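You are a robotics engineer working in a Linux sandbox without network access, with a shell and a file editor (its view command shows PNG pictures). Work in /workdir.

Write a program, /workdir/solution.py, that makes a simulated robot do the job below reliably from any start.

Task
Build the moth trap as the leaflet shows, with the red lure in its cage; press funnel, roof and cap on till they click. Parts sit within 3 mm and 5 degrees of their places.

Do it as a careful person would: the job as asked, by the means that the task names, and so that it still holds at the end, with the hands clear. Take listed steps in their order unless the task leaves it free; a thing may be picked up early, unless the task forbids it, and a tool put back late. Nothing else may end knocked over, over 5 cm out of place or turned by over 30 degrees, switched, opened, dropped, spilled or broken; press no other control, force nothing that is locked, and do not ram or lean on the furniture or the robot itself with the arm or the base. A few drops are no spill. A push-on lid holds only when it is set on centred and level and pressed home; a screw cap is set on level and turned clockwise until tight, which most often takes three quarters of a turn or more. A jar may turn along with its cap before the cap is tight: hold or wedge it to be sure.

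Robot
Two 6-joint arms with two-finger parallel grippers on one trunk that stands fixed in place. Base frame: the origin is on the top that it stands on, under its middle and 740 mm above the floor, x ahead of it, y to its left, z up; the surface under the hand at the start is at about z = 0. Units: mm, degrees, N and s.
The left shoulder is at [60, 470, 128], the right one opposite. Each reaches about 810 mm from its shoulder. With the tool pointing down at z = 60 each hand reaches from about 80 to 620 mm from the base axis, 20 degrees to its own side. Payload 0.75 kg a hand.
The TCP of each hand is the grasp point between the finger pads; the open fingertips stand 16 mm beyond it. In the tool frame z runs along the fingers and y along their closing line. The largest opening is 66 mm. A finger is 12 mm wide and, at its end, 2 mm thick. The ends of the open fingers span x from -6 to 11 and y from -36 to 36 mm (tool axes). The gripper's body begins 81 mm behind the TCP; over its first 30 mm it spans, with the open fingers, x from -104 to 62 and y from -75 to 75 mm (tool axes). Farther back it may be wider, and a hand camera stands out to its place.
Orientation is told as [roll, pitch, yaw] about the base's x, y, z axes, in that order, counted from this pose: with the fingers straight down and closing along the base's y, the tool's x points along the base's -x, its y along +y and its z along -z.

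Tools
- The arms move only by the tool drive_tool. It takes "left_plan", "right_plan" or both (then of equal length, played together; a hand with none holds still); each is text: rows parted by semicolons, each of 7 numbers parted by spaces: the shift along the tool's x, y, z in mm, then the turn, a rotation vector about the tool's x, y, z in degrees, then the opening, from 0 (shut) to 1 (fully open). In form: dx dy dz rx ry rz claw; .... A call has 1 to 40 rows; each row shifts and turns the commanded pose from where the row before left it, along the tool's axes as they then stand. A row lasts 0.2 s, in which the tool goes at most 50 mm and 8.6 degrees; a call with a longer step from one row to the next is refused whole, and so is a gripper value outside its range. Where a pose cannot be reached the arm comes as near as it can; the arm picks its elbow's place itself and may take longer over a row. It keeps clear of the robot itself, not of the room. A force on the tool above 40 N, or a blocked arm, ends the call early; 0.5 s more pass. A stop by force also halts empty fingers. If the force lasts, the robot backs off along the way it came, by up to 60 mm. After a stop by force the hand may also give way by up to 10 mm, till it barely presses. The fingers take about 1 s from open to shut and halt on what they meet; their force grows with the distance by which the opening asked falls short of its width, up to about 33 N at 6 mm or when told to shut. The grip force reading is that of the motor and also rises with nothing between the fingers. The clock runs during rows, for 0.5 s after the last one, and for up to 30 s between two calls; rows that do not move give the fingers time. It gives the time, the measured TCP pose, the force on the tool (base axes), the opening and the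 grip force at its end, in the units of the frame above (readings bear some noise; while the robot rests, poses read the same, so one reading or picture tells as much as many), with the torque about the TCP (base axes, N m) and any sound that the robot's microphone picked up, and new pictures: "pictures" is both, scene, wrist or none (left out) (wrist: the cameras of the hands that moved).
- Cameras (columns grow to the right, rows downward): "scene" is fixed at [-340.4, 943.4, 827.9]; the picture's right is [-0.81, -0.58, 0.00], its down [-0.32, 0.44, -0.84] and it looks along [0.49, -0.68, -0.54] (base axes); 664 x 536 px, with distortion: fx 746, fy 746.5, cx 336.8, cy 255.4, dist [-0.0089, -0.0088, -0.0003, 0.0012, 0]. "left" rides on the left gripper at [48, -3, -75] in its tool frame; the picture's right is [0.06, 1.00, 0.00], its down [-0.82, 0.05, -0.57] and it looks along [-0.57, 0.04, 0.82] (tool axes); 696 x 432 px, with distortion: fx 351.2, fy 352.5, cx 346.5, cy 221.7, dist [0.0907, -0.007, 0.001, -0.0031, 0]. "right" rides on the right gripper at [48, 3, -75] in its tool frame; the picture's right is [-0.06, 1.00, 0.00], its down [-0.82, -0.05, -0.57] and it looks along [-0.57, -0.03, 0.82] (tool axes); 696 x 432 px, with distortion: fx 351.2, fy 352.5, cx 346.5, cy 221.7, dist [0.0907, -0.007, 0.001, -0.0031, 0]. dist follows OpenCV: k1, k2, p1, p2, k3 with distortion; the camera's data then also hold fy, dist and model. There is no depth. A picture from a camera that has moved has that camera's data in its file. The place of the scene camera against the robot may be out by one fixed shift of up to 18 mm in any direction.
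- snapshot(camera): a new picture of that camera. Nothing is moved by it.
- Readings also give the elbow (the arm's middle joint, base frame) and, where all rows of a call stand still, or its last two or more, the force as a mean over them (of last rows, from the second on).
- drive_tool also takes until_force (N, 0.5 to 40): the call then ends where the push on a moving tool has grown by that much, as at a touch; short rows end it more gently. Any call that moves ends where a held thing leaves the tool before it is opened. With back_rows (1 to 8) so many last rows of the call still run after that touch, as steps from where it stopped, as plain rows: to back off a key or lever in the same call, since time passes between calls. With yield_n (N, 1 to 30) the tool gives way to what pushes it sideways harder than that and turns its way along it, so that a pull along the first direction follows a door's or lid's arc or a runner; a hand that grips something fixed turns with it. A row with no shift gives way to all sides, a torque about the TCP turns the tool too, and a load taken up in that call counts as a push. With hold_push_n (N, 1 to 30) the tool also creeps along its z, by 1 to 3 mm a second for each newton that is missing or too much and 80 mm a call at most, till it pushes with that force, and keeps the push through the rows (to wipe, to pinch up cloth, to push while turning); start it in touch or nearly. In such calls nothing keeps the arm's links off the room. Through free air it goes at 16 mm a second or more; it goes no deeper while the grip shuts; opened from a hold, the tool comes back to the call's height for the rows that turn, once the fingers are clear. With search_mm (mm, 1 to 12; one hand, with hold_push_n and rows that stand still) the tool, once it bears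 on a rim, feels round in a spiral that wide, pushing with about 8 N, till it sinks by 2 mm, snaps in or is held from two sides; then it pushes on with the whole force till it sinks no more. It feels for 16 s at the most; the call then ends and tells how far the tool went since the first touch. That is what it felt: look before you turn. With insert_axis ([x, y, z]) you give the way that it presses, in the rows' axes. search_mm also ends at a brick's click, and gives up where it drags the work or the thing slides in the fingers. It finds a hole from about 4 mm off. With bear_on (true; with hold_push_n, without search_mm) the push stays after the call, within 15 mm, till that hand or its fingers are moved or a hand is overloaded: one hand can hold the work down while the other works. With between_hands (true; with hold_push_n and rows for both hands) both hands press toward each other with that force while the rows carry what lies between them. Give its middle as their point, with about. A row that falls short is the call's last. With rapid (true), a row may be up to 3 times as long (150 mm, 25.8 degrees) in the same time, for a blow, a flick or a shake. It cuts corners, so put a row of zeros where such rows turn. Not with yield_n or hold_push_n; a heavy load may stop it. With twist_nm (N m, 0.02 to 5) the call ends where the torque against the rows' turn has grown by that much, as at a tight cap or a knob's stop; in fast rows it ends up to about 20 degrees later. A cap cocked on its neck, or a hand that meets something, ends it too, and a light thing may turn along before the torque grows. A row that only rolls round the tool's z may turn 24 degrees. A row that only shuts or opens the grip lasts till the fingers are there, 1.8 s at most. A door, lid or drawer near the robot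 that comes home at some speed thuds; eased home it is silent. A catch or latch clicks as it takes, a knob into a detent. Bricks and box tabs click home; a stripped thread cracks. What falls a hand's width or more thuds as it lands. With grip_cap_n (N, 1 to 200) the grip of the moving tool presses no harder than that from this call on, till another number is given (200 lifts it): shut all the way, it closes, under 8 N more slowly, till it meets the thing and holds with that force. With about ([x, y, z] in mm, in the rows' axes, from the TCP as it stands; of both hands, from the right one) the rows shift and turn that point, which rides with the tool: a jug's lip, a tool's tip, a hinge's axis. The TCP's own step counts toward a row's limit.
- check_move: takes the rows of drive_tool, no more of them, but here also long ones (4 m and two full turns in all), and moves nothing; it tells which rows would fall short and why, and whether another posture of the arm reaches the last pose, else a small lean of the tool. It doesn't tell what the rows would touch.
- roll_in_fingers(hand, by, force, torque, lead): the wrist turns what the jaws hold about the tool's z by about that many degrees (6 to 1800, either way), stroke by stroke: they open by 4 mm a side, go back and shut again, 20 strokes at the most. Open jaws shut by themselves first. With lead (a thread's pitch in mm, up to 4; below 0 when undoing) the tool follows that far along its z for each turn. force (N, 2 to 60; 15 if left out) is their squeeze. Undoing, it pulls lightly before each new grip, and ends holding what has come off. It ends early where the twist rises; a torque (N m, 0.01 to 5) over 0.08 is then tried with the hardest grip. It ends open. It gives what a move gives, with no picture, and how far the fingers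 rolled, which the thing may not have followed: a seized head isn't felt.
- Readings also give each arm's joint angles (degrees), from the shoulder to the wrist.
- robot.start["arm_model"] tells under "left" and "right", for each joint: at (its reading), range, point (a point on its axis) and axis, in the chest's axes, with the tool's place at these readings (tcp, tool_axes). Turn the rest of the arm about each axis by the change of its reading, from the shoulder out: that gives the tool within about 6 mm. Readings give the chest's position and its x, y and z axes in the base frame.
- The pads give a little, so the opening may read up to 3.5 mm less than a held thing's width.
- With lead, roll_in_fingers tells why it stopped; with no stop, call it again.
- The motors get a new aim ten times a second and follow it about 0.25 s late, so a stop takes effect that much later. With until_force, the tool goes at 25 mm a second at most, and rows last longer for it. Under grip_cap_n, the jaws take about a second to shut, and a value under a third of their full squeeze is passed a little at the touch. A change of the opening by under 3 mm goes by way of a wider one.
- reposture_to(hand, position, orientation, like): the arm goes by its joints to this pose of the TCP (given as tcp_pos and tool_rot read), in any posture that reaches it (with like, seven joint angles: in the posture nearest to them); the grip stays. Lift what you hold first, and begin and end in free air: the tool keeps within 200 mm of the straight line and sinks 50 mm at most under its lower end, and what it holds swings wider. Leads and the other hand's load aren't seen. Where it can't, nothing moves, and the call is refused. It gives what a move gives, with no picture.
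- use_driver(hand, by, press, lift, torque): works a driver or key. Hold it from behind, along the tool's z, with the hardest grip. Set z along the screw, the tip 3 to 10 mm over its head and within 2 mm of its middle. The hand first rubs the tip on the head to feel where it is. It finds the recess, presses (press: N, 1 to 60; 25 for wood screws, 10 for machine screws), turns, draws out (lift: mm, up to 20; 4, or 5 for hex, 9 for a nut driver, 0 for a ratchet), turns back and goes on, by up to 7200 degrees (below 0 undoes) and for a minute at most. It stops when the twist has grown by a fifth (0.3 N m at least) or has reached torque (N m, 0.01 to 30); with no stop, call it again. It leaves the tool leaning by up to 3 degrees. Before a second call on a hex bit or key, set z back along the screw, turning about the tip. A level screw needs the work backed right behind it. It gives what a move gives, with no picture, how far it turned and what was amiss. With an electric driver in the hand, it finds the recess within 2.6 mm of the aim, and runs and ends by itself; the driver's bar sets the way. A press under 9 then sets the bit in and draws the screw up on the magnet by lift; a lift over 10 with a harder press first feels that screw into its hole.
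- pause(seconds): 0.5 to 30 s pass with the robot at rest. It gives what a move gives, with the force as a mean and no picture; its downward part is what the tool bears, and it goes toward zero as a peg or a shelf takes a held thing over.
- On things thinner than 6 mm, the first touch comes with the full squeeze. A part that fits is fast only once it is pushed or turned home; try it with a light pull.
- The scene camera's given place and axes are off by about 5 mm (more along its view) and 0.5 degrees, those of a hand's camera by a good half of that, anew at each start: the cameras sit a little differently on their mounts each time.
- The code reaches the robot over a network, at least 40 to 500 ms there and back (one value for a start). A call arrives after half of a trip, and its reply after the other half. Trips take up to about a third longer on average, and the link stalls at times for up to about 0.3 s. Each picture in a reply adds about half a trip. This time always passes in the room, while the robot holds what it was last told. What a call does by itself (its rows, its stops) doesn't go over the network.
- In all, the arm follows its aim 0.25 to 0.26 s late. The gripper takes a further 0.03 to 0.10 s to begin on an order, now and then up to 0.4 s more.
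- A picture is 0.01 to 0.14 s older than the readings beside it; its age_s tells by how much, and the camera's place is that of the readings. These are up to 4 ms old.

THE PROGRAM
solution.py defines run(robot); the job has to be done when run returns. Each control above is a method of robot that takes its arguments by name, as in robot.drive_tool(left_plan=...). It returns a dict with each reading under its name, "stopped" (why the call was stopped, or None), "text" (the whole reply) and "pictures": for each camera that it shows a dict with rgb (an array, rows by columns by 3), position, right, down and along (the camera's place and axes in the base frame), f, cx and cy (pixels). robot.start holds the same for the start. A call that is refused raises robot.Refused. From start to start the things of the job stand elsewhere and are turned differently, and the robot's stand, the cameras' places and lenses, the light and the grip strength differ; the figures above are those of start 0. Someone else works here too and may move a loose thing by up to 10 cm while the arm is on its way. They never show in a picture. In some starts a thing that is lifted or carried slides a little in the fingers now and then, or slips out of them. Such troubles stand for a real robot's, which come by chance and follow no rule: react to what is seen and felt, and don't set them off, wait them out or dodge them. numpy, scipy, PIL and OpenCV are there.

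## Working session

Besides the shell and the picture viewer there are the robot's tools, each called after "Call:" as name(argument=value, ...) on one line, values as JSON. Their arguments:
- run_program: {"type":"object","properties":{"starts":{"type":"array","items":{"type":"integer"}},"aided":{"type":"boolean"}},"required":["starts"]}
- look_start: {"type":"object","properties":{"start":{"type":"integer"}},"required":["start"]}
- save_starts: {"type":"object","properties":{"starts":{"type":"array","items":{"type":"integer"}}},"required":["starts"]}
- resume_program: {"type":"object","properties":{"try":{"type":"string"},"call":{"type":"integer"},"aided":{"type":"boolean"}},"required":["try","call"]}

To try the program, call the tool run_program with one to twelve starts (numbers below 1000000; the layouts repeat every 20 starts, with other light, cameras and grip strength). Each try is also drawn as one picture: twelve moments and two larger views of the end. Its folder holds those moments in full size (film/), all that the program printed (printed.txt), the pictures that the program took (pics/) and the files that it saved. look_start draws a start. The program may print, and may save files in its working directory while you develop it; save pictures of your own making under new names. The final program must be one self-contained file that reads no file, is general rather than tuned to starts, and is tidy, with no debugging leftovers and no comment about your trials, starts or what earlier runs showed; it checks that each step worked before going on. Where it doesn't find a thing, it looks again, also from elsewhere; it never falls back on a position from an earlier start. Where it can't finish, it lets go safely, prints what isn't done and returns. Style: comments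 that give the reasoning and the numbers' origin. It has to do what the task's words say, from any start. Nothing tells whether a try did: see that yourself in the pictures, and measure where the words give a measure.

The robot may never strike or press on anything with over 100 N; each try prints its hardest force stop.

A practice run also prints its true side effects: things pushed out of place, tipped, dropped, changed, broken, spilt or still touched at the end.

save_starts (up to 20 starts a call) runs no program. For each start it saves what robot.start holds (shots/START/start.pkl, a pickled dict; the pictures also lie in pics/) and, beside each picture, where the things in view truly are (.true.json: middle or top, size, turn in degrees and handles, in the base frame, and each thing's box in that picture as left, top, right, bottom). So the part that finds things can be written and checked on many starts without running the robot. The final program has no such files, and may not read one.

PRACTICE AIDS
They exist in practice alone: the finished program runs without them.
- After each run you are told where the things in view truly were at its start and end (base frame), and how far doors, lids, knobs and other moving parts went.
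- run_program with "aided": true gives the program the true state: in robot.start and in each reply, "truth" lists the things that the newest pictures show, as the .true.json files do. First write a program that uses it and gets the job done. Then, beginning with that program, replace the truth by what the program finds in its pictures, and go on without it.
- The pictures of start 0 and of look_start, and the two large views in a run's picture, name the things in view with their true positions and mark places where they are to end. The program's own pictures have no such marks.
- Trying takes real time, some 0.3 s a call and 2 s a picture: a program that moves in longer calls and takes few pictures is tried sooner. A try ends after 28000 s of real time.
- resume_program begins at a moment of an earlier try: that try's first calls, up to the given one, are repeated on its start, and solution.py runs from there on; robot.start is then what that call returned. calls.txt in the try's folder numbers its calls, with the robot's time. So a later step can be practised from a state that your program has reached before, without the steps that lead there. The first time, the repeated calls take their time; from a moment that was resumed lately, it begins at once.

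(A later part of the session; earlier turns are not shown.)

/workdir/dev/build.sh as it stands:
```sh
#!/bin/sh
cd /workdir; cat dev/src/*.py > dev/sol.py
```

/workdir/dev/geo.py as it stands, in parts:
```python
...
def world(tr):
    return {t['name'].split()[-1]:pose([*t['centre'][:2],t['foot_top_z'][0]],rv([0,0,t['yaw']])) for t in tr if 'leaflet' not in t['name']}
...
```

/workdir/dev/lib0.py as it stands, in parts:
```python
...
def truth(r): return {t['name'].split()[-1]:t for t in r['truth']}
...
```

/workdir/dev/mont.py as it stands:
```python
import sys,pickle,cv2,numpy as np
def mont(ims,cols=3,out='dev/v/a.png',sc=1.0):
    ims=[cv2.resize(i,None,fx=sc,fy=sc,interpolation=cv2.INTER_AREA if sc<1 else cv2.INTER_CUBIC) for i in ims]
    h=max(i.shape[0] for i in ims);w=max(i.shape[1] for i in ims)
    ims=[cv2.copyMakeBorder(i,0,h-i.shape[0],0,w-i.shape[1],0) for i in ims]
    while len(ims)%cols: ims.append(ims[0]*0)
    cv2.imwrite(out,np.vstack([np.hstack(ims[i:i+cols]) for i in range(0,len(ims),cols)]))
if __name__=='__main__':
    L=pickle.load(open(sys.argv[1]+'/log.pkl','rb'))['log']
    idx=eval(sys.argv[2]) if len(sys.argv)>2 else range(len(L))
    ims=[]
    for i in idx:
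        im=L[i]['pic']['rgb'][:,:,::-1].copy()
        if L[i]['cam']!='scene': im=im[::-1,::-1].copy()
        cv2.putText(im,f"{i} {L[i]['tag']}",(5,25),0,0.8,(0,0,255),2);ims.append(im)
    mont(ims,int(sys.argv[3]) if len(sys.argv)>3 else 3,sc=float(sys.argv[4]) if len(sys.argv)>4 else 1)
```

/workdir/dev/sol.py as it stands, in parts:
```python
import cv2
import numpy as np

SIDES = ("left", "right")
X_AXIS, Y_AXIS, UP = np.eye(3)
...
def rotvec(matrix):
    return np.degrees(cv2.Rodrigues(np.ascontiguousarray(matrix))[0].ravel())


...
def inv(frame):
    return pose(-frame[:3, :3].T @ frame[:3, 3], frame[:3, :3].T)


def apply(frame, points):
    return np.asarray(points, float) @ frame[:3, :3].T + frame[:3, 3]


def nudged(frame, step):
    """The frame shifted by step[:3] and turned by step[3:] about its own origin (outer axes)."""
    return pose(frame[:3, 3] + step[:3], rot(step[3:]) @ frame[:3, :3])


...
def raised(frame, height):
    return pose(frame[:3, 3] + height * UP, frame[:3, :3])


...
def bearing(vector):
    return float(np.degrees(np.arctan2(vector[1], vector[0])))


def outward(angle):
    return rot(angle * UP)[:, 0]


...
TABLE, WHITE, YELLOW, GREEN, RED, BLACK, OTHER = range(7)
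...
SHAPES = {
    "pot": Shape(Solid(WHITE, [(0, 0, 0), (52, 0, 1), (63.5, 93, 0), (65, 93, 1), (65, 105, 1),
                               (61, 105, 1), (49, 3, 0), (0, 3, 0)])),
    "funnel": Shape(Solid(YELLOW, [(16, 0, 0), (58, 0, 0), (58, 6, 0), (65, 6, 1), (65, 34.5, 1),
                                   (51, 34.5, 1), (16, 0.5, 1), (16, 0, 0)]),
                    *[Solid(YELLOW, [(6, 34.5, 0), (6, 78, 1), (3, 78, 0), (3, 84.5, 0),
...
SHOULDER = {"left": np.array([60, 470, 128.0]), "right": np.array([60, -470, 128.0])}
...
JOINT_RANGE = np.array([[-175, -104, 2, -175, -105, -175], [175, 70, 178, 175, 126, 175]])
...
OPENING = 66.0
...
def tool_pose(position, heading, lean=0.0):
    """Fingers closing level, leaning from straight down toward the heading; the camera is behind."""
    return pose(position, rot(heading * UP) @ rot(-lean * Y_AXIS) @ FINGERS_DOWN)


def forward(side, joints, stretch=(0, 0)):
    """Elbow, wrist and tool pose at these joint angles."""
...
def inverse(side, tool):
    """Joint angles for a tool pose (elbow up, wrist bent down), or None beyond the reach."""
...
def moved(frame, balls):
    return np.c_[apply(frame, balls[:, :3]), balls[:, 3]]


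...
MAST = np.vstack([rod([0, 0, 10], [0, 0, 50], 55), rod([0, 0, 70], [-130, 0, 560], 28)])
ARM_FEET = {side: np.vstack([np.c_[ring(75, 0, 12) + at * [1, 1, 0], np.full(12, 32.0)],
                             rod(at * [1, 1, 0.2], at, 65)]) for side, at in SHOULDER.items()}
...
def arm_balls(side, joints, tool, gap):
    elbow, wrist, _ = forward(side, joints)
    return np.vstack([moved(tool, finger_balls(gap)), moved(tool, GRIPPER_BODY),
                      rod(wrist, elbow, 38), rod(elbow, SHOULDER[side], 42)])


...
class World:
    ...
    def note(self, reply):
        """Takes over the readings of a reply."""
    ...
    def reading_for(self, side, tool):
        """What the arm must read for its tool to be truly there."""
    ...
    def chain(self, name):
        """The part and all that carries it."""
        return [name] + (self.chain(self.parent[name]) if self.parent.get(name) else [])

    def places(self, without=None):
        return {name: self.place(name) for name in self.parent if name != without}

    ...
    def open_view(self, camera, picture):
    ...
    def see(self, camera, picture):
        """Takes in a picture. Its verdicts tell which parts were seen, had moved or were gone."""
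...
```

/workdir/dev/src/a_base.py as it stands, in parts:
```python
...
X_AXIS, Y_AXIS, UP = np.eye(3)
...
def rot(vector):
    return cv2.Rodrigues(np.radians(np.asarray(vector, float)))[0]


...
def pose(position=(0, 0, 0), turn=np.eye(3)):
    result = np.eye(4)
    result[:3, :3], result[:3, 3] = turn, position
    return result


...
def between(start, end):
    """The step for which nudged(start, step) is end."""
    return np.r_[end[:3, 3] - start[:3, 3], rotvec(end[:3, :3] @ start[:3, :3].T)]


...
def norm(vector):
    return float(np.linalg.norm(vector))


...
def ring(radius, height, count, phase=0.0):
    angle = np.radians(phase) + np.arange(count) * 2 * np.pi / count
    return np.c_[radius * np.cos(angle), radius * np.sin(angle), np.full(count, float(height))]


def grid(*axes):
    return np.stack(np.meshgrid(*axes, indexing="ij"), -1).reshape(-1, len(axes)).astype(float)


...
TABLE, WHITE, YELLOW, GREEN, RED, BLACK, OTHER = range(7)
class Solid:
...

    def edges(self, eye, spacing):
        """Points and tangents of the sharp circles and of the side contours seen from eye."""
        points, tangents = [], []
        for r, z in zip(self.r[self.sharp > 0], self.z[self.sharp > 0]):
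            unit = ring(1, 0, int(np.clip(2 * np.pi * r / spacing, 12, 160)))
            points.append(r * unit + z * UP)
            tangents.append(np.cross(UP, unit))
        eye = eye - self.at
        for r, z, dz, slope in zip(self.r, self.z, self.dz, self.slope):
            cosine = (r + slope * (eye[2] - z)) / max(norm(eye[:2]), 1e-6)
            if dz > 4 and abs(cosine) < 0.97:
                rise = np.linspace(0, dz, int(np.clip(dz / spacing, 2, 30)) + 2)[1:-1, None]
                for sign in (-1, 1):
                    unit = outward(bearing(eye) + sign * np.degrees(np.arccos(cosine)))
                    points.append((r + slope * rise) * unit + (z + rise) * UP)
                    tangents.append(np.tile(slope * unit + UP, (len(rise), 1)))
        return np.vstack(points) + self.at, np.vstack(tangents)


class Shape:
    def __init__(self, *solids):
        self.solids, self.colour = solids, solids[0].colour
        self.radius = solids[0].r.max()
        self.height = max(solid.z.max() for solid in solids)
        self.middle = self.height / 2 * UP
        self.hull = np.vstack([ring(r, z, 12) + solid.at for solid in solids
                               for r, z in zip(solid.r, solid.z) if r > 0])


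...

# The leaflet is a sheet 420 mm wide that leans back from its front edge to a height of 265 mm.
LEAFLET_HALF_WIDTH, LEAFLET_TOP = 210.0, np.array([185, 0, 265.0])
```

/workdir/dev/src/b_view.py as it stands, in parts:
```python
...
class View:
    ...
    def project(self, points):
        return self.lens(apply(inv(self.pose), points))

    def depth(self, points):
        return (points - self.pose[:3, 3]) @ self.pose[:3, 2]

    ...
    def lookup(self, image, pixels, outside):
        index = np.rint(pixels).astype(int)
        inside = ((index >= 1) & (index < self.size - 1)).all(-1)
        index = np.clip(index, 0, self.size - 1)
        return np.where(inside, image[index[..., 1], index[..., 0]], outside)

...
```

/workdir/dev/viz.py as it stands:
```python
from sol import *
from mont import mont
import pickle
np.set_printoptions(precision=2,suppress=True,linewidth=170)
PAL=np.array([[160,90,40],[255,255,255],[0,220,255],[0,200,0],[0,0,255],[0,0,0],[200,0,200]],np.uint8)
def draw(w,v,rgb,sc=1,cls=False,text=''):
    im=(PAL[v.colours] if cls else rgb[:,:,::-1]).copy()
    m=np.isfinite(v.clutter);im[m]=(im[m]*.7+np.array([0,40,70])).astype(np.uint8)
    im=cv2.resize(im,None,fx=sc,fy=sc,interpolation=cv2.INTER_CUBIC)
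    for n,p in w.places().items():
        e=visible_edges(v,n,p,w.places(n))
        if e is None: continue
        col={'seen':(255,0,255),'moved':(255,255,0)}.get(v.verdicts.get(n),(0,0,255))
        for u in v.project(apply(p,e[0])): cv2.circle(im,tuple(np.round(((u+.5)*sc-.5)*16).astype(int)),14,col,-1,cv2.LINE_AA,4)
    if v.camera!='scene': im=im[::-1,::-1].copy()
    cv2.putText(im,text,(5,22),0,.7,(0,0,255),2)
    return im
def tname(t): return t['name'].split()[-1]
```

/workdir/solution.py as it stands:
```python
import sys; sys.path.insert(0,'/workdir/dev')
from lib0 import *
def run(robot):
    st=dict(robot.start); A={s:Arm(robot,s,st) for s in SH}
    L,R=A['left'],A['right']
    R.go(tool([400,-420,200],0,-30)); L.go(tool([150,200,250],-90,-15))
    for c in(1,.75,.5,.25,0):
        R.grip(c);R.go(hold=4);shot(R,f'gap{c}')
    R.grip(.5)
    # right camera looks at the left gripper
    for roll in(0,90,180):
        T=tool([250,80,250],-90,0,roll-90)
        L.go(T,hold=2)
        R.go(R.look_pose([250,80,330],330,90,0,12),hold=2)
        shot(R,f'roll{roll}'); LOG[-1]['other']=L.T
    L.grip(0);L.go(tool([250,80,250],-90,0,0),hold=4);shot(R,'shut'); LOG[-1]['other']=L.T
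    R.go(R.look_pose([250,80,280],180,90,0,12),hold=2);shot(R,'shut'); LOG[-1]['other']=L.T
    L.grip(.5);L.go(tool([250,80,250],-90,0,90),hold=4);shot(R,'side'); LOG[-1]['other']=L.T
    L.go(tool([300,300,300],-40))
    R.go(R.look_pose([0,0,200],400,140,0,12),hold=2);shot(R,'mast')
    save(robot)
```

View /workdir/dev/v/a.png

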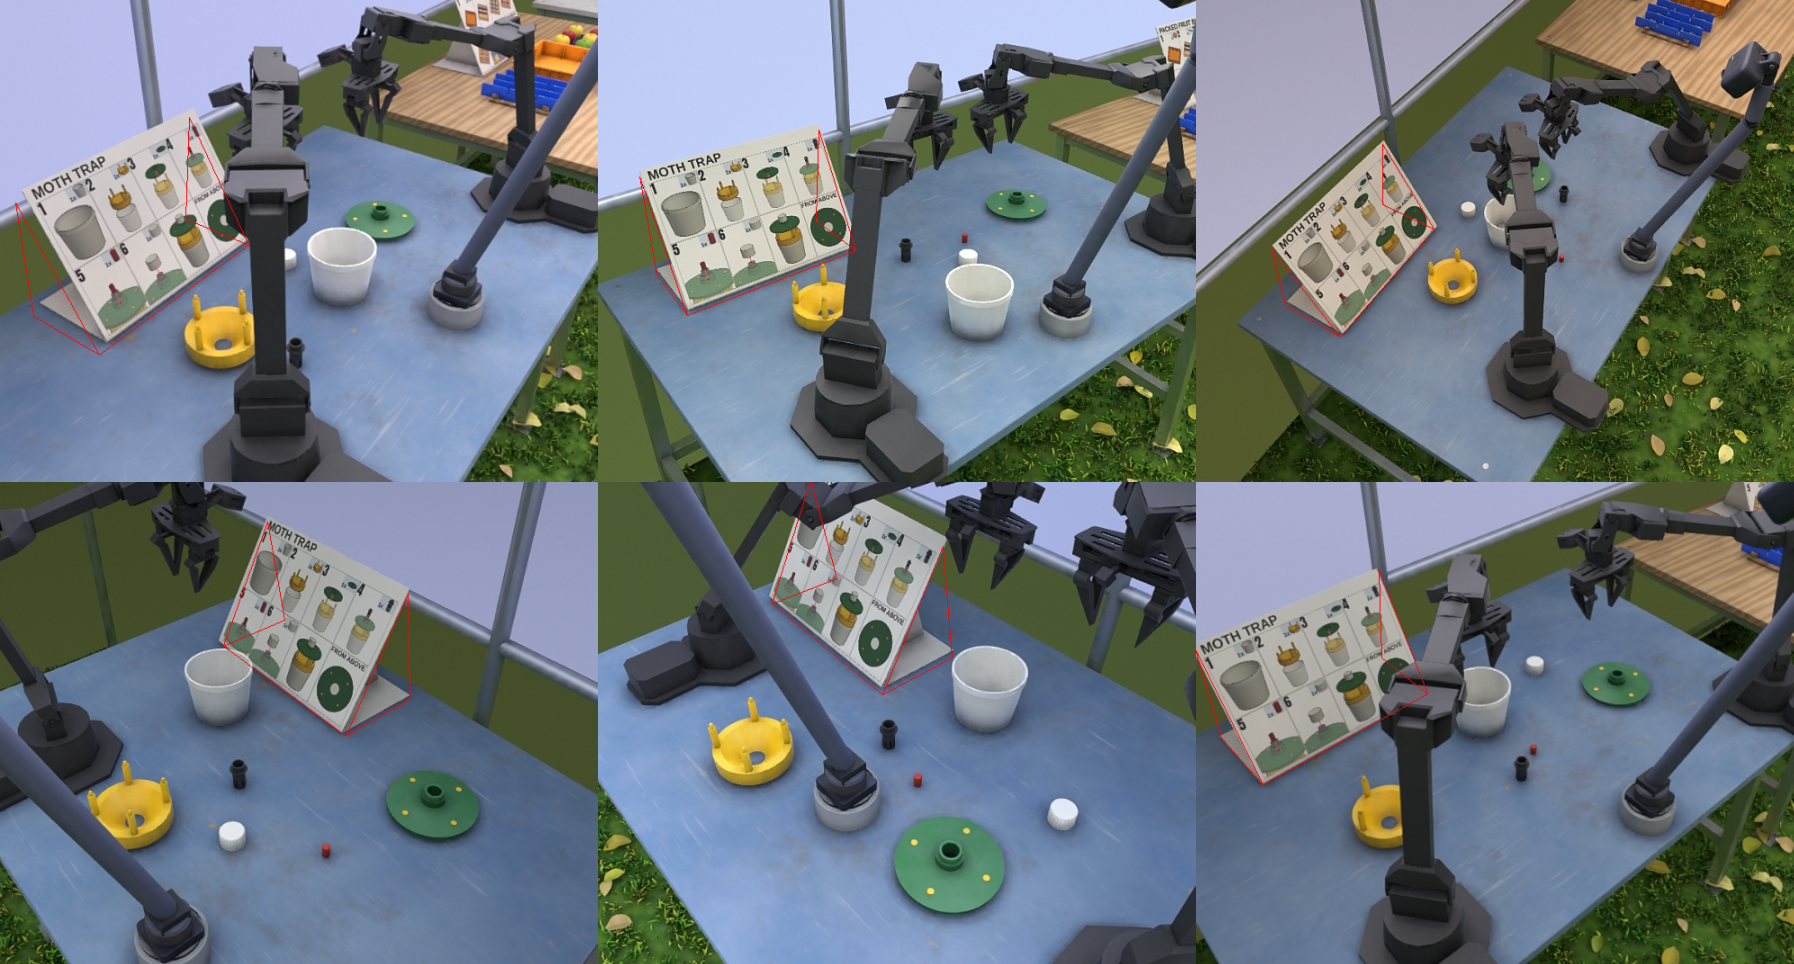

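```bash
cd /workdir && df -h . | tail -1 && python3 - <<'EOF'
import re
p='dev/src/a_base.py';s=open(p).read()
s=s.replace('''    def edges(self, eye, spacing):
        """Points and tangents''','''    def distance(self, points):
        """From the surface; below zero inside."""
        points = points - self.at
        r, z = np.hypot(points[:, :1], points[:, 1:2]) - self.r[:-1], points[:, 2:] - self.z[:-1]
        dr = np.diff(self.r)
        along = np.clip((r * dr + z * self.dz) / (dr ** 2 + self.dz ** 2), 0, 1)
        crossings = ((z / self.dz >= 0) & (z / self.dz < 1) & (r < self.slope * z)).sum(1)
        return np.hypot(r - along * dr, z - along * self.dz).min(1) * (1 - 2 * (crossings % 2))

    def edges(self, eye, spacing):
        """Points and tangents''')
s=s.replace('''        self.hull = np.vstack([ring(r, z, 12) + solid.at for solid in solids
                               for r, z in zip(solid.r, solid.z) if r > 0])
''','''        self.hull = np.vstack([ring(r, z, int(6 + r / 4)) + solid.at for solid in solids
                               for r, z in zip(solid.r, solid.z) if r > 0])
''')
s=s.replace('''# The leaflet is a sheet 420 mm wide that leans back from its front edge to a height of 265 mm.
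LEAFLET_HALF_WIDTH, LEAFLET_TOP = 210.0, np.array([185, 0, 265.0])''','''# The leaflet is a sheet of 420 by 300 mm that leans back by 28 degrees from the front edge of its
# foot. Its frame stands in the middle of that edge, with x pointing back.
LEAFLET_HALF_WIDTH, LEAFLET_TOP, LEAFLET_DEPTH = 210.0, np.array([141, 0, 265.0]), 193.0


def leaflet_distance(points):
    """From the wedge that the sheet and its foot fill, in the leaflet's frame."""
    face = points @ np.cross(LEAFLET_TOP, Y_AXIS) / norm(LEAFLET_TOP)
    beyond = np.c_[np.maximum(face, points[:, 2] - LEAFLET_TOP[2]),
                   abs(points[:, 1]) - LEAFLET_HALF_WIDTH, points[:, 0] - LEAFLET_DEPTH]
    return np.linalg.norm(np.maximum(beyond, 0), axis=1) + np.minimum(beyond.max(1), 0)''')
open(p,'w').write(s)
p='dev/src/b_view.py';s=open(p).read()
s+='''

def find_leaflet(views):
    """The leaflet's frame: where its face lies on white and a band around its foot on the table."""
    def spot(across, rise):
        return np.outer(across, Y_AXIS) * LEAFLET_HALF_WIDTH + np.outer(rise, LEAFLET_TOP)
    face = spot(*grid([-0.95, -0.6, -0.2, 0.2, 0.6, 0.95], [0.04, 0.2, 0.5, 0.95]).T)
    band = np.vstack([spot(np.linspace(-1, 1, 7), np.zeros(7)) - 14 * X_AXIS,
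                      spot(*grid([-1.07, 1.07], [0.05, 0.3, 0.6, 0.9]).T)])
    points, sign = np.vstack([face, band]), np.r_[np.ones(len(face)), -np.ones(len(band))]
    best = np.array([425.0, 0, 0])      # it stands ahead and faces the robot
    for reach, counts in (([275, 600, 30], (23, 41, 9)), ([25, 30, 6], (9, 9, 7))):
        tries = best + grid(*[np.linspace(-r, r, count) for r, count in zip(reach, counts)])
        flat = (tries[:, :1] + 1j * tries[:, 1:2]
                + np.exp(1j * np.radians(tries[:, 2:])) * (points[:, 0] + 1j * points[:, 1]))
        spots = np.stack([flat.real, flat.imag, np.broadcast_to(points[:, 2], flat.shape)], -1)
        score = np.zeros(len(tries))
        for view in views:
            worth = np.select([np.isfinite(view.clutter), view.colours == WHITE, view.colours == TABLE],
                              [0, 1, -1], -0.2)
            score += view.lookup(worth, view.project(spots), 0) @ sign
        best = tries[score >= score.max() - 0.5].mean(0)
    return pose([best[0], best[1], 0], rot(best[2] * UP)), score.max()
'''
open(p,'w').write(s)
EOF
sh dev/build.sh; cat > dev/t10.py <<'EOF'
from viz import *
import json,glob,sys,time
for s in eval(sys.argv[1]):
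    st=pickle.load(open(f'shots/{s}/start.pkl','rb'));T={}
    for f in glob.glob(f'shots/{s}/pics/*.true.json'): T.update({tname(t):t for t in json.load(open(f))['things']})
    w=World(st)
    V=[w.open_view(c,st['pictures'][c]) for c in('scene','left','right')]
    L=T['leaflet'];F=pose([L['centre'][0],L['centre'][1],0],rot((L['yaw']+90)*UP))@pose([-96.5,0,0])
    t=time.time();G,sc=find_leaflet(V)
    print(s,F[:2,3],between(F,G)[[0,1,5]],round(sc,1),f'{time.time()-t:.1f}',st['left_tcp_pos'],st['right_tcp_pos'])
EOF
export OMP_NUM_THREADS=1; python3 dev/t10.py "range(20)"
```

```text
/dev/vda        252G  1.7G   80G   3% /
0 [462.51 235.32] [ 10.92 -17.82 -15.25] 31.8 0.4 [300.3, 187.1, 280.3] [268.7, -105.4, 281.6]
1 [520.5 421. ] [ 7.62 -4.75  0.  ] 34.0 0.4 [318.1, 152.2, 248.8] [331.8, -119.7, 249.0]
2 [536.56 369.37] [-5.31  5.63  0.5 ] 36.4 0.4 [304.7, 179.6, 294.1] [274.0, -90.4, 274.6]
3 [501.56 365.37] [10.94  2.13 -3.5 ] 32.6 0.4 [339.5, 95.2, 248.2] [327.8, -129.3, 248.8]
4 [454.56 345.63] [-10.81   6.87  -3.5 ] 34.0 0.4 [320.8, 146.9, 249.5] [341.3, -91.3, 248.2]
5 [417.03 334.09] [ 1.72 10.91  2.5 ] 32.6 0.4 [348.2, 230.4, 249.6] [349.1, -57.9, 248.5]
6 [470.5 374. ] [10.75  1.    2.5 ] 32.4 0.4 [344.4, 235.6, 249.7] [348.3, -56.4, 248.8]
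7 [527.56 416.63] [-5.68 -0.38 -2.  ] 38.8 0.4 [306.3, 175.6, 249.5] [286.9, -32.6, 248.2]
8 [449.74 181.27] [ 6.51  6.23 -4.  ] 40.6 0.4 [263.1, 119.1, 288.0] [333.0, -118.0, 271.5]
9 [512.56 312.63] [-37.56 -57.63  -3.5 ] 17.0 0.4 [325.5, 136.6, 248.9] [319.8, -148.1, 249.8]
10 [356.56 396.63] [ -0.31 -14.13  -1.33] 45.0 0.4 [314.0, 431.3, 296.8] [300.5, -469.9, 325.0]
11 [453.56 290.37] [ -3.56 -65.37   2.  ] 32.4 0.4 [315.0, 158.7, 249.8] [344.9, -76.2, 247.9]
12 [503.51 393.68] [-7.68  8.82  0.58] 34.4 0.4 [324.0, 402.2, 311.7] [300.7, -469.7, 325.4]
13 [232.63 384.05] [  15.28 -226.55   10.5 ] 24.6 0.4 [347.0, 63.1, 247.9] [289.6, -202.5, 311.1]Traceback (most recent call last):
  File "/workdir/dev/t10.py", line 8, in <module>
    L=T['leaflet'];F=pose([L['centre'][0],L['centre'][1],0],rot((L['yaw']+90)*UP))@pose([-96.5,0,0])
      ~^^^^^^^^^^^
KeyError: 'leaflet'
```

```bash
cd /workdir && cat > dev/t11.py <<'EOF'
from viz import *
import json,glob,sys,time
ims=[]
for s in (0,9,11,13,14):
    st=pickle.load(open(f'shots/{s}/start.pkl','rb'))
    w=World(st)
    for c in('scene','left'):
        v=w.open_view(c,st['pictures'][c]);v.verdicts={}
        ims+=[draw(w,v,st['pictures'][c]['rgb'],text=str(s)),draw(w,v,st['pictures'][c]['rgb'],cls=True)]
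mont(ims,4,sc=.55)
EOF
python3 dev/t11.py
```

```text
(no output)
```

View /workdir/dev/v/a.png

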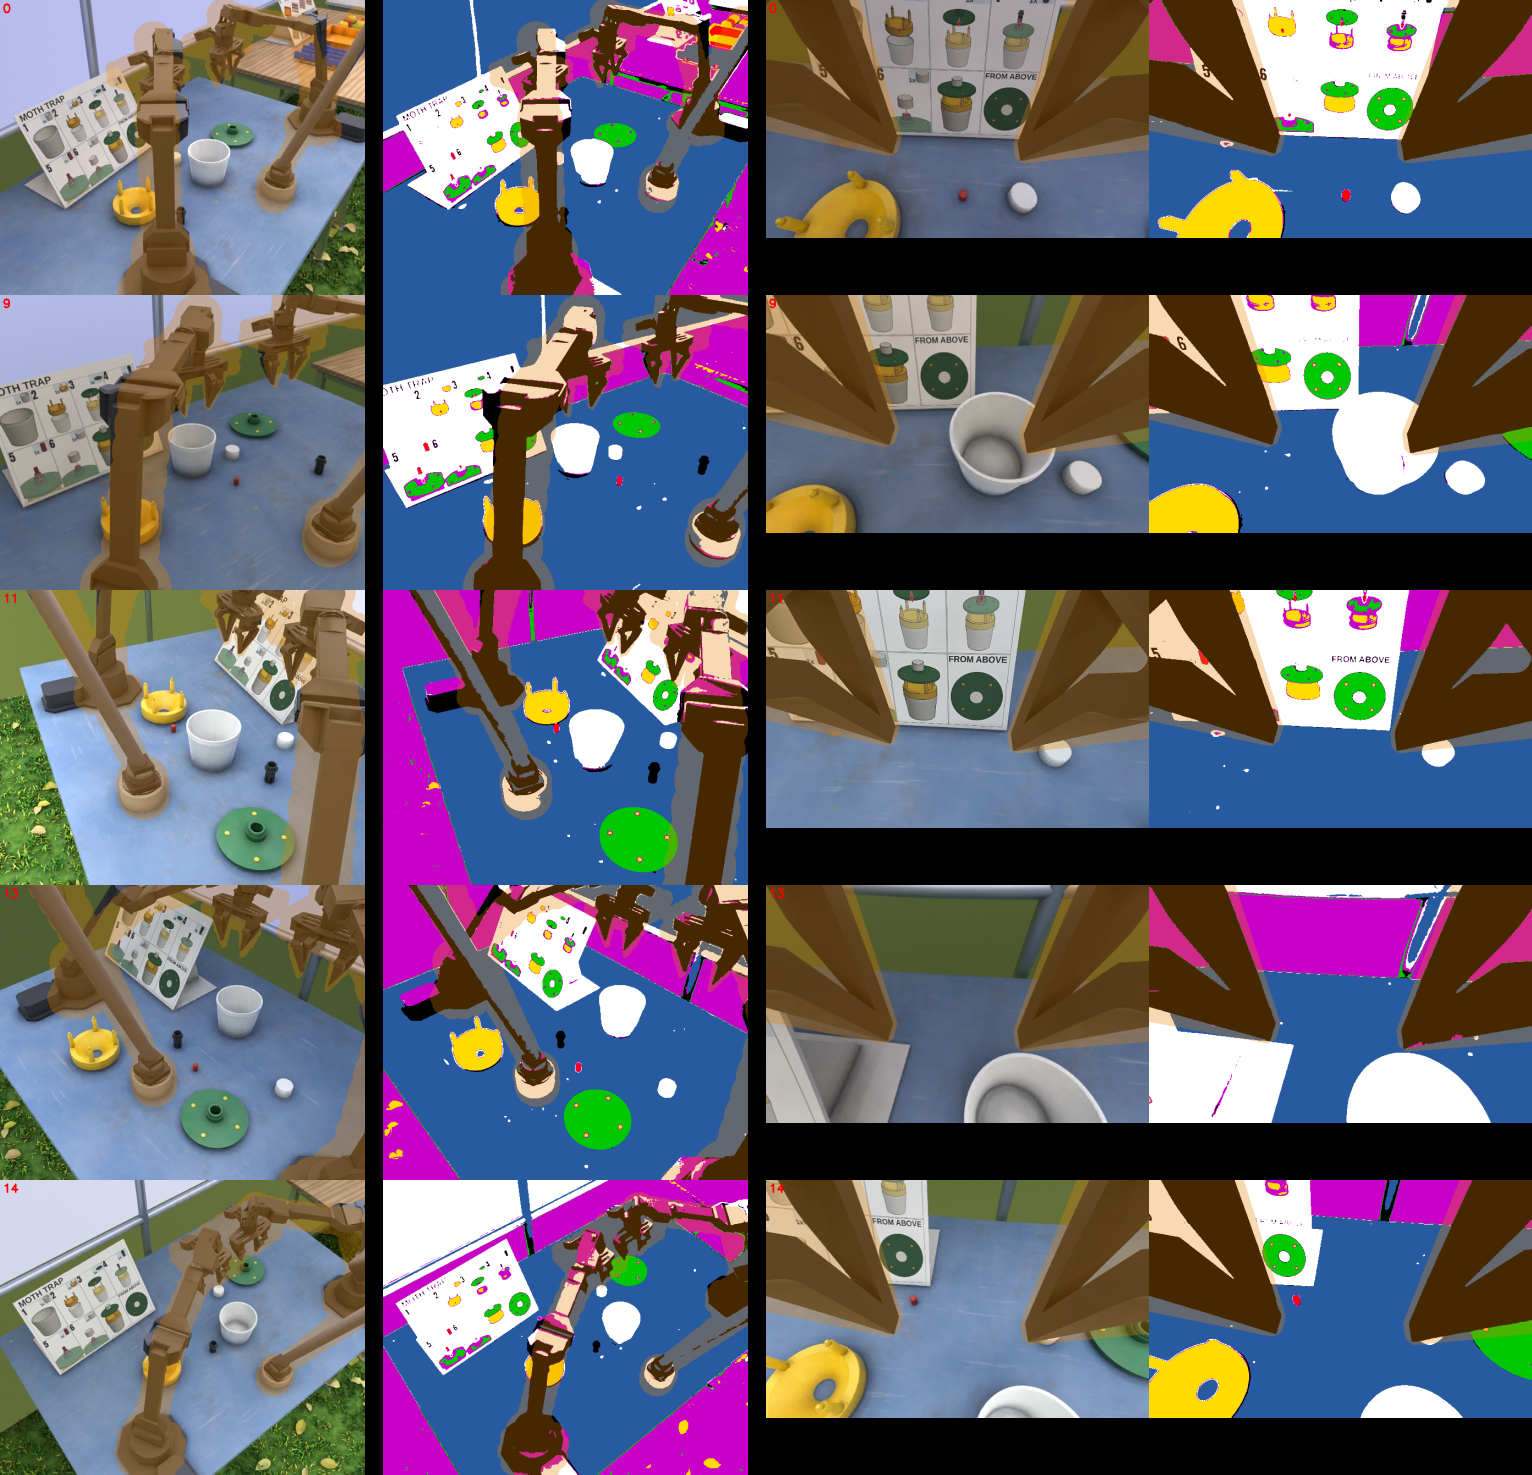

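```bash
cd /workdir && python3 - <<'EOF'
p='dev/src/b_view.py';s=open(p).read()
s=s[:s.index('def find_leaflet')]+'''def find_leaflet(views, places):
    """The leaflet's frame: where its face covers the most paper and the least else."""
    worths = []
    for view in views:
        worth = np.where(view.colours == TABLE, -1.0, np.where(view.colours == OTHER, -0.7, 1))
        explained = np.isfinite(view.clutter).astype(np.uint8)
        for name, place in places.items():
            outline = view.project(apply(place, SHAPES[name].hull))
            if (outline > -9000).all():
                cv2.fillConvexPoly(explained, cv2.convexHull(outline.astype(np.int32)), 1)
        worths.append(cv2.GaussianBlur(worth * (1 - explained), (0, 0), 4))
    best, score = np.array([425.0, 0, 0]), None     # it stands ahead and faces the robot
    for reach, counts, cells in (([275, 600, 24], (19, 31, 7), 6), ([40, 50, 8], (7, 7, 7), 16),
                                 ([10, 12, 2], (5, 5, 5), 20)):
        across, rise = (grid(range(cells), range(cells)).T + 0.5) / cells
        face = np.outer(2 * across - 1, Y_AXIS) * LEAFLET_HALF_WIDTH + np.outer(rise, LEAFLET_TOP)
        frames = [pose([x, y, 0], rot(turn * UP)) for x, y, turn in
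                  best + grid(*[np.linspace(-r, r, count) for r, count in zip(reach, counts)])]
        spots = np.array([apply(frame, face) for frame in frames])
        normals = np.array(frames)[:, :3, :3] @ np.cross(LEAFLET_TOP, Y_AXIS) * 2 * LEAFLET_HALF_WIDTH
        score = np.zeros(len(frames))
        for view, worth in zip(views, worths):
            facing = np.maximum(((view.pose[:3, 3] - spots) * normals[:, None]).sum(2), 0)
            area = facing / np.maximum(view.depth(spots), 250) ** 3     # of the face, as an angle
            score += (view.lookup(worth, view.project(spots), 0) * area).mean(1)
        frame = frames[score.argmax()]
        best = np.r_[frame[:2, 3], bearing(frame[:3, 0])]
    return frame
'''
open(p,'w').write(s)
p='dev/t10.py';s=open(p).read()
s=s.replace("w.open_view(","w.see(").replace("G,sc=find_leaflet(V)","G=find_leaflet(V,w.places())").replace("round(sc,1),","").replace("    w=World","    if 'leaflet' not in T: continue\n    w=World").replace(",st['left_tcp_pos'],st['right_tcp_pos']","")
open(p,'w').write(s)
EOF
sh dev/build.sh; export OMP_NUM_THREADS=1; python3 dev/t10.py "range(10)" > /tmp/a.txt & python3 dev/t10.py "range(10,20)" > /tmp/b.txt; wait; cat /tmp/a.txt /tmp/b.txt
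```

```text
0 [462.51 235.32] [  6.93 -39.98   3.33] 0.7
1 [520.5 421. ] [19.5   1.67 -3.33] 0.7
2 [536.56 369.37] [-6.56 -3.37  3.67] 0.8
3 [501.56 365.37] [ -3.23 -28.7   16.  ] 0.7
4 [454.56 345.63] [-12.34  -8.97   0.67] 0.7
5 [417.03 334.09] [15.19  2.58 -0.33] 0.6
6 [470.5 374. ] [12.28 -3.33 -0.67] 0.7
7 [527.56 416.63] [16.33  0.03 -5.33] 0.5
8 [449.74 181.27] [ -1.4  -15.94   4.67] 0.6
9 [512.56 312.63] [ 3.55 13.37 -8.  ] 0.6
10 [356.56 396.63] [ 6.22  8.7  -1.33] 0.7
11 [453.56 290.37] [  2.   -34.37   9.  ] 0.7
12 [503.51 393.68] [-2.96 12.32  0.33] 0.8
13 [232.63 384.05] [ 31.26 -52.72  26.  ] 0.7
15 [464.51 325.32] [ 8.26 -5.32 -1.  ] 0.7
16 [553.63 316.95] [28.03 -9.62 -9.  ] 0.7
17 [298.74 314.73] [ 39.6  -57.4   14.67] 0.7
18 [456.51 323.68] [ 19.6  -39.02  -1.  ] 0.7
19 [503.74 307.73] [-22.62  -0.4    5.67] 0.6
```

```bash
cd /workdir && cat > dev/src/d_arm.py <<'EOF'


# ----------------------------------------------------------------------------
# Moving an arm
# ----------------------------------------------------------------------------

class Trouble(Exception):
    """A step that did not work."""


def other_side(side):
    return SIDES[1 - SIDES.index(side)]


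class Room:
    """What an arm must keep clear of: table, leaflet, mast, the other arm and the parts."""

    def __init__(self, world, side, places=None, alone=False):
        self.side, self.leaflet = side, world.leaflet
        self.places = places if places is not None else {
            name: place for name, place in world.places().items() if world.chain(name)[-1] != side}
        other = other_side(side)
        self.balls = np.vstack([MAST, *ARM_FEET.values()])
        self.other = np.zeros((0, 4)) if alone else arm_balls(
            other, world.joints[other], world.place(other), world.gap[other])

    def distance(self, balls):
        points = balls[:, :3]
        away = np.minimum(points[:, 2], (cdist(points, self.balls[:, :3]) - self.balls[:, 3]).min(1))
        if self.leaflet is not None:
            away = np.minimum(away, leaflet_distance(apply(inv(self.leaflet), points)) - LEAFLET_DOUBT)
        for name, place in self.places.items():
            shape, local = SHAPES[name], apply(inv(place), points)
            near = np.linalg.norm(local - shape.middle, axis=1) < shape.radius + shape.height + 60
            for solid in shape.solids if near.any() else ():
                away[near] = np.minimum(away[near], solid.distance(local[near]))
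        return (away - balls[:, 3]).min()

    def clearance(self, tool, gap, load=None):
        """The least distance of arm, hand and load (balls, tool frame) from anything."""
        joints = inverse(self.side, tool)
        if joints is None or not within_range(joints):
            return -np.inf
        balls = arm_balls(self.side, joints, tool, gap)
        if load is not None:
            balls = np.vstack([balls, moved(tool, load)])
        # The upper arm starts in its own foot, so it is checked against the other arm only.
        free = np.linalg.norm(balls[:, :3] - SHOULDER[self.side], axis=1) > 125
        between_arms = cdist(balls[:, :3], self.other[:, :3]) - self.other[:, 3] - balls[:, 3:]
        return min(self.distance(balls[free]), between_arms.min(initial=np.inf))


def within_range(joints):
    """With 4 degrees to spare for the joints' errors; the elbow must stay bent, the wrist too."""
    return bool((joints > JOINT_RANGE[0] + 4).all() and (joints < JOINT_RANGE[1] - 4).all()
                and joints[2] > 33 and joints[4] > 12)


def line(start, end, stride=20.0):
    """Poses along the straight way, without the start."""
    step = between(start, end)
    count = int(max(norm(step[:3]), 4 * norm(step[3:])) / stride) + 1
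    return [nudged(start, step * (i + 1) / count) for i in range(count)]


def swing(side, start, end):
    """Poses along the way on which all joints turn evenly, without the start."""
    first, last = inverse(side, start), inverse(side, end)
    count = int(max(abs(last - first) * [2.5, 2.5, 1.5, 1, 1, 1]) / 6) + 1
    return [forward(side, joints)[2] for joints in np.linspace(first, last, count + 1)[1:]]


def overhead(side, tool, height, pull):
    """The pose lifted to a height and drawn toward the shoulder by pull, or as far as it must be."""
    inward = -outward(bearing(tool[:3, 3] - SHOULDER[side]))
    for extra in range(0, 200, 20):
        lifted = nudged(tool, np.r_[(pull + extra) * inward + max(height - tool[2, 3], 0) * UP, 0, 0, 0])
        joints = inverse(side, lifted)
        if joints is not None and within_range(joints):
            return lifted
    return None


class Arm:
    def __init__(self, robot, world, side):
        self.robot, self.world, self.side = robot, world, side
        self.claw, self.reply = 1.0, {}

    @property
    def tool(self):
        return self.world.place(self.side)

    @property
    def gap(self):
        return self.world.gap[self.side]

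    @property
    def held(self):
        return next((name for name, parent in self.world.parent.items() if parent == self.side), None)

    def load(self):
        """What the hand carries, as points in the tool frame."""
        points = [apply(inv(self.tool) @ place, SHAPES[name].hull) for name, place
                  in self.world.places().items() if self.world.chain(name)[-1] == self.side]
        return np.pad(np.vstack(points), [(0, 0), (0, 1)]) if points else None

    def play(self, steps, **options):
        """Runs rows of six numbers, with the grip as it is set. Returns why they stopped, if they did."""
        for first in range(0, len(steps), 40):
            plan = "; ".join(" ".join(f"{v:.3f}" for v in [*step, self.claw])
                             for step in steps[first:first + 40])
            self.reply = self.robot.drive_tool(**{self.side + "_plan": plan}, **options)
            self.world.note(self.reply)
            if self.reply["stopped"]:
                return self.reply["stopped"]
        return None

    def steps(self, path, stride=30.0):
        """Rows through true poses. They start from the reading, so the arm's lag carries over."""
        steps, at = [], self.world.read[self.side]
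        for tool in path:
            for aim in line(at, self.world.reading_for(self.side, tool), stride):
                step = inv(at) @ aim
                steps.append(np.r_[step[:3, 3], rotvec(step[:3, :3])])
                at = aim
        return steps

    def move(self, *path, stride=30.0):
        stopped = self.play(self.steps(path, stride) + [np.zeros(6)])
        if stopped:
            raise Trouble(f"the {self.side} arm was stopped: {stopped}")

    def route(self, goal):
        """A clear way to the goal: straight if that is free, else over the top; or None."""
        room, load, start = Room(self.world, self.side), self.load(), self.tool
        gap = max(self.gap, self.claw * OPENING)
        ends = [(end[:3, 3], room.clearance(end, gap, load)) for end in (start, goal)]
        best, best_score = None, -8
        for height, pull in ((0, 0), (120, 0), (200, 0), (280, 0), (280, 80), (360, 0), (360, 80),
                             (440, 0), (440, 150)):
            first, last = (overhead(self.side, end, height, pull) for end in (start, goal))
            if first is None or last is None:
                continue
            path = line(start, first) + swing(self.side, first, last) + line(last, goal)
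            score = np.inf
            for tool in path:
                # 25 mm covers the arm's lag and cut corners; near the ends less has to do.
                wanted = min(25, *[0.8 * max(free, 0) + 0.1 * norm(tool[:3, 3] - at) for at, free in ends
                                   if free > -np.inf])
                score = min(score, room.clearance(tool, gap, load) - wanted)
                if score <= best_score:
                    break
            else:
                best, best_score = path, score
                if score >= 0:
                    break
        return best

    def travel(self, goal):
        path = self.route(goal)
        if path is None:
            raise Trouble(f"the {self.side} arm finds no clear way")
        self.move(*path)

    def look(self):
        picture = self.robot.snapshot(camera=self.side)["pictures"][self.side]
        return self.world.see(self.side, picture)

    def looking_at(self, target, distance, heading, slope):
        """The tool pose whose camera sees the target below the fingertips, so far away and down."""
        # The camera's picture is free of the fingers from 3 to 27 degrees off the tool's axis.
        tool = tool_pose([0, 0, 0], heading, 90 - slope - 19)
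        sight = rot(heading * UP) @ rot(slope * Y_AXIS) @ X_AXIS
        eye = (tool @ self.world.given_mount[self.side])[:3, 3]
        return pose(target - distance * sight - eye, tool[:3, :3])
EOF
python3 - <<'EOF'
p='dev/src/a_base.py';s=open(p).read()
s=s.replace("import numpy as np\n","import numpy as np\nfrom scipy.spatial.distance import cdist\n",1)
s=s.replace("LEAFLET_HALF_WIDTH, LEAFLET_TOP, LEAFLET_DEPTH = 210.0, np.array([141, 0, 265.0]), 193.0\n","LEAFLET_HALF_WIDTH, LEAFLET_TOP, LEAFLET_DEPTH = 210.0, np.array([141, 0, 265.0]), 193.0\nLEAFLET_DOUBT = 6.0     # it is measured more coarsely than the parts\n")
open(p,'w').write(s)
EOF
cat > dev/rec.py <<'EOF'
# dev-only recorder: dumps the world before every picture
import pickle,cv2,numpy as np,copy,os
np.set_printoptions(precision=1,suppress=True,linewidth=200)
class Rec:
    def __init__(s,robot,mod):
        s._r=robot;s.start=robot.start;s.Refused=robot.Refused;s.truth={};s.n=0;s.k=0;s.t=0
        s._t(robot.start);os.makedirs('w',exist_ok=True)
        W=mod['World']
        if not hasattr(W,'_see'): W._see=W.see
        def see(w,camera,pic,*a,**k):
            p=dict(pic);p['rgb']=cv2.imencode('.png',pic['rgb'])[1]
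            before=pickle.dumps({k_:v for k_,v in w.__dict__.items() if k_!='views'})
            v=W._see(w,camera,pic,*a,**k)
            pickle.dump(dict(before=before,camera=camera,pic=p,truth=s.truth,args=(a,k),call=s.n),open(f'w/{s.k:03d}.pkl','wb'))
            out=[]
            for n,vd in v.verdicts.items():
                if vd is None: continue
                e=''
                if n in s.truth and n in w.parent and s.fresh:
                    e=str(mod['apply'](w.place(n),mod['SHAPES'][n].middle)-s.truth[n]['centre']).replace(' ',',').replace(',,',',').replace('[,','[')
                out.append(f'{n}:{vd[0]}{e}')
            print(f'  #{s.k} c{s.n} {camera}',*out);s.k+=1
            return v
        W.see=see
    def _t(s,r):
        s.fresh=bool(r.get('truth'))
        if s.fresh: s.truth={t['name'].split()[-1]:t for t in r['truth']}
    def __getattr__(s,name):
        f=getattr(s._r,name)
        def call(*a,**k):
            r=f(*a,**k);s.n+=1;s._t(r);s.last=r
            return r
        return call
EOF
cat > dev/mk.sh <<'EOF'
#!/bin/sh
# builds solution.py from the sources plus an experiment tail
cd /workdir; sh dev/build.sh; cat dev/sol.py $1 > solution.py
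EOF
cat > dev/x1.py <<'EOF'

import sys; sys.path.insert(0,'/workdir/dev')
from rec import Rec
def run(robot):
    robot=Rec(robot,globals())
    w=World(robot.start)
    V=[w.see(c,robot.start['pictures'][c]) for c in('scene','left','right')]
    A={s:Arm(robot,w,s) for s in SIDES}
    for s,sg in(('right',-1),('left',1)):
        a=A[s];a.move(overhead(s,a.tool,340,60))
    for s,sg in(('right',-1),('left',1)):
        a=A[s]
        for p,h,l in(((300,200,340),-50,15),((170,200,340),-110,0),((230,330,340),0,10),((200,330,340),-55,20)):
            a.travel(tool_pose(np.array(p)*[1,sg,1],h*sg,l));V.append(a.look())
    w.leaflet=find_leaflet(V,w.places());print(w.leaflet[:2,3],bearing(w.leaflet[:3,0]))
    a=A['right'];rng=np.random.default_rng(0)
    def err(g): return between(a.tool,g)
    for mode in('plain','dither','plain','dither'):
        g=tool_pose([260+rng.uniform(-30,30),-40+rng.uniform(-30,30),290],66,20)
        a.travel(raised(g,20));out=[]
        for goal in [g]*5+[raised(g,-4*k) for k in range(1,7)]:
            if mode=='plain': a.move(goal)
            else:
                offs=[np.array([1,0.0,0,0,0,0])*0]
                d=np.array([4,3,2.5,0.5,0.5,0.5])
                path=[nudged(goal,d*f) for f in(1,-.85,.7,-.55,.4,-.25,.1,0)]
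                a.move(*path)
            e=err(goal);out.append(f'({e[0]:.1f} {e[1]:.1f} {e[2]:.1f}|{norm(e[3:]):.1f})')
        print(mode,*out)
    print(a.reply['text'])
EOF
sh dev/mk.sh dev/x1.py
```

```text
(no output)
```

Call:
run_program(starts=[0], aided=true)

```text
start 0: the program ran to its end; ended at 133 s after 66 calls; force stops 0; side effects: none; picture: runs/007_start0/film.png
truly, at the start (base frame, mm): trap pot middle [210.0, 71.0, 53.0], turned -122.0 degrees; lure cage middle [157.0, 288.0, 27.0], turned 98.0 degrees; moth lure middle [345.0, 164.0, 11.0], turned 8.0 degrees; trap funnel middle [290.0, 325.0, 44.0], turned 136.0 degrees; trap roof middle [273.0, -186.0, 20.0], turned 178.0 degrees; trap cap middle [348.0, 66.0, 13.0], turned -53.0 degrees; trap leaflet middle [559.0, 237.0, 133.0], turned -89.0 degrees
truly, at the end (base frame, mm): trap pot middle [210.0, 71.0, 53.0], turned -122.0 degrees; lure cage middle [157.0, 288.0, 27.0], turned 98.0 degrees; moth lure middle [345.0, 164.0, 11.0], turned 8.0 degrees; trap funnel middle [290.0, 325.0, 44.0], turned 136.0 degrees; trap roof middle [273.0, -186.0, 20.0], turned 178.0 degrees; trap cap middle [348.0, 66.0, 13.0], turned -53.0 degrees; trap leaflet middle [559.0, 237.0, 133.0], turned -89.0 degrees
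.,] lure:m[10.8,-4.9,-0.2]
  #2 c0 right pot:s[9.,-3.7,-0.5] cap:s[8.9,-4.5,-0.,] lure:s[9.7,-4.,-0.2] roof:m[7.5,-5.3,0.,]
  #3 c4 right pot:s[8.5,-2.1,-0.5] roof:s[5.8,-3.8,0.,] cap:s[8.4,-3.6,-0.,] cage:m[10.7,-1.5,-0.5]
  #4 c6 right pot:s[8.1,-2.1,-0.5] funnel:s[10.5,-2.3,-0.5] roof:s[6.,-4.1,0.,] cage:s[9.9,-1.8,-0.5]
  #5 c8 right roof:s[5.8,-4.5,0.,]
  #6 c10 right roof:s[5.5,-4.1,0.,] cap:s[7.5,-3.9,-0.,] lure:s[8.3,-3.5,-0.3]
  #7 c12 left pot:s[8.9,-2.2,-0.5] roof:s[6.2,-4.1,0.,] cap:s[8.9,-3.9,-0.,] lure:s[10.,-3.4,-0.3]
  #8 c14 left pot:s[8.4,-2.1,-0.5] roof:s[6.,-4.1,0.,] cap:s[8.7,-3.7,-0.,] lure:s[9.6,-3.3,-0.3]
  #9 c16 left pot:s[8.4,-2.4,-0.5] funnel:s[11.2,-2.4,-0.5] cap:s[8.6,-3.8,-0.,] lure:s[9.6,-3.4,-0.3]
  #10 c18 left funnel:s[11.2,-2.3,-0.5] roof:s[6.,-4.,0.] cap:s[8.6,-3.5,-0.,] lure:s[9.5,-3.2,-0.3]
[477.8 222.7] 0.6666666666666666
plain (-2.0 -4.4 4.7|0.8) (-0.2 -0.8 0.8|0.4) (-0.1 1.5 0.3|0.3) (0.0 1.5 0.1|0.1) (0.4 1.3 -0.2|0.1) (0.7 -0.6 -4.9|0.6) (-0.0 -1.3 -0.5|0.3) (0.3 -0.7 1.5|0.2) (-0.5 -0.3 -0.5|0.3) (-1.1 -0.2 2.2|0.5) (-0.6 -0.0 1.3|0.2)
dither (0.7 0.7 -4.3|0.5) (0.0 0.6 -3.3|0.5) (0.2 0.2 -0.4|0.4) (0.3 -0.7 2.0|0.4) (-1.2 0.1 -0.3|0.3) (-0.4 -2.1 3.4|0.2) (0.5 0.4 0.1|0.2) (-0.2 -0.5 -0.5|0.2) (0.1 -0.3 -0.8|0.1) (-0.6 -0.7 1.7|0.1) (1.2 0.5 1.5|0.2)
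plain (-1.9 -3.4 8.0|0.6) (0.2 0.7 -0.9|0.1) (0.0 0.4 0.0|0.1) (0.0 0.5 -0.1|0.1) (0.1 0.5 -0.3|0.2) (-0.3 -0.6 -4.3|0.5) (-0.5 -0.8 3.4|0.4) (-0.7 -1.1 2.8|0.5) (0.3 -0.1 -0.1|0.1) (0.5 -0.4 0.8|0.1) (0.6 0.1 -0.9|0.2)
dither (0.2 -0.9 -4.3|0.7) (0.2 0.4 -1.3|0.2) (1.1 -0.4 -0.4|0.2) (-0.4 0.3 1.0|0.1) (-0.8 0.2 -2.1|0.4) (0.4 -0.4 2.3|0.3) (-0.4 1.2 0.9|0.3) (0.2 -0.8 -0.9|0.3) (0.1 -1.1 0.4|0.3) (-0.5 -0.5 1.8|0.2) (-0.3 0.7 0.6|0.2)
time_s: 133.0
left_tcp_pos: [189.6, 339.0, 334.9]
left_tool_rot: [-2.3, -16.8, -53.1]
left_ft_force: [0.0, -0.9, -0.1]
left_moment: [0.0, 0.03, -0.03]
left_finger_gap: 65.9
left_finger_force: 0.0
left_joint angles: [38.3, -39.0, 0.0, 103.9, 6.5, 99.3, -13.2]
left_elbow: [-50.6, 558.9, 397.9]
right_tcp_pos: [260.4, -26.3, 265.9]
right_tool_rot: [2.0, -19.8, 64.4]
right_ft_force: [-0.6, -1.2, -1.5]
right_moment: [0.05, -0.05, -0.01]
right_finger_gap: 66.1
right_finger_force: 0.1
right_joint angles: [64.9, 12.4, 0.0, 68.9, 1.9, 78.9, 0.1]
right_elbow: [112.0, -361.1, 408.5]
right joints allow a turn about the tool's z of: [170.0, -170.0]
chest position: [-0.0, 0.0, 128.0]
chest axes: [[1.0, 0.0, 0.0], [0.0, 1.0, 0.0], [0.0, 0.0, 1.0]]
```

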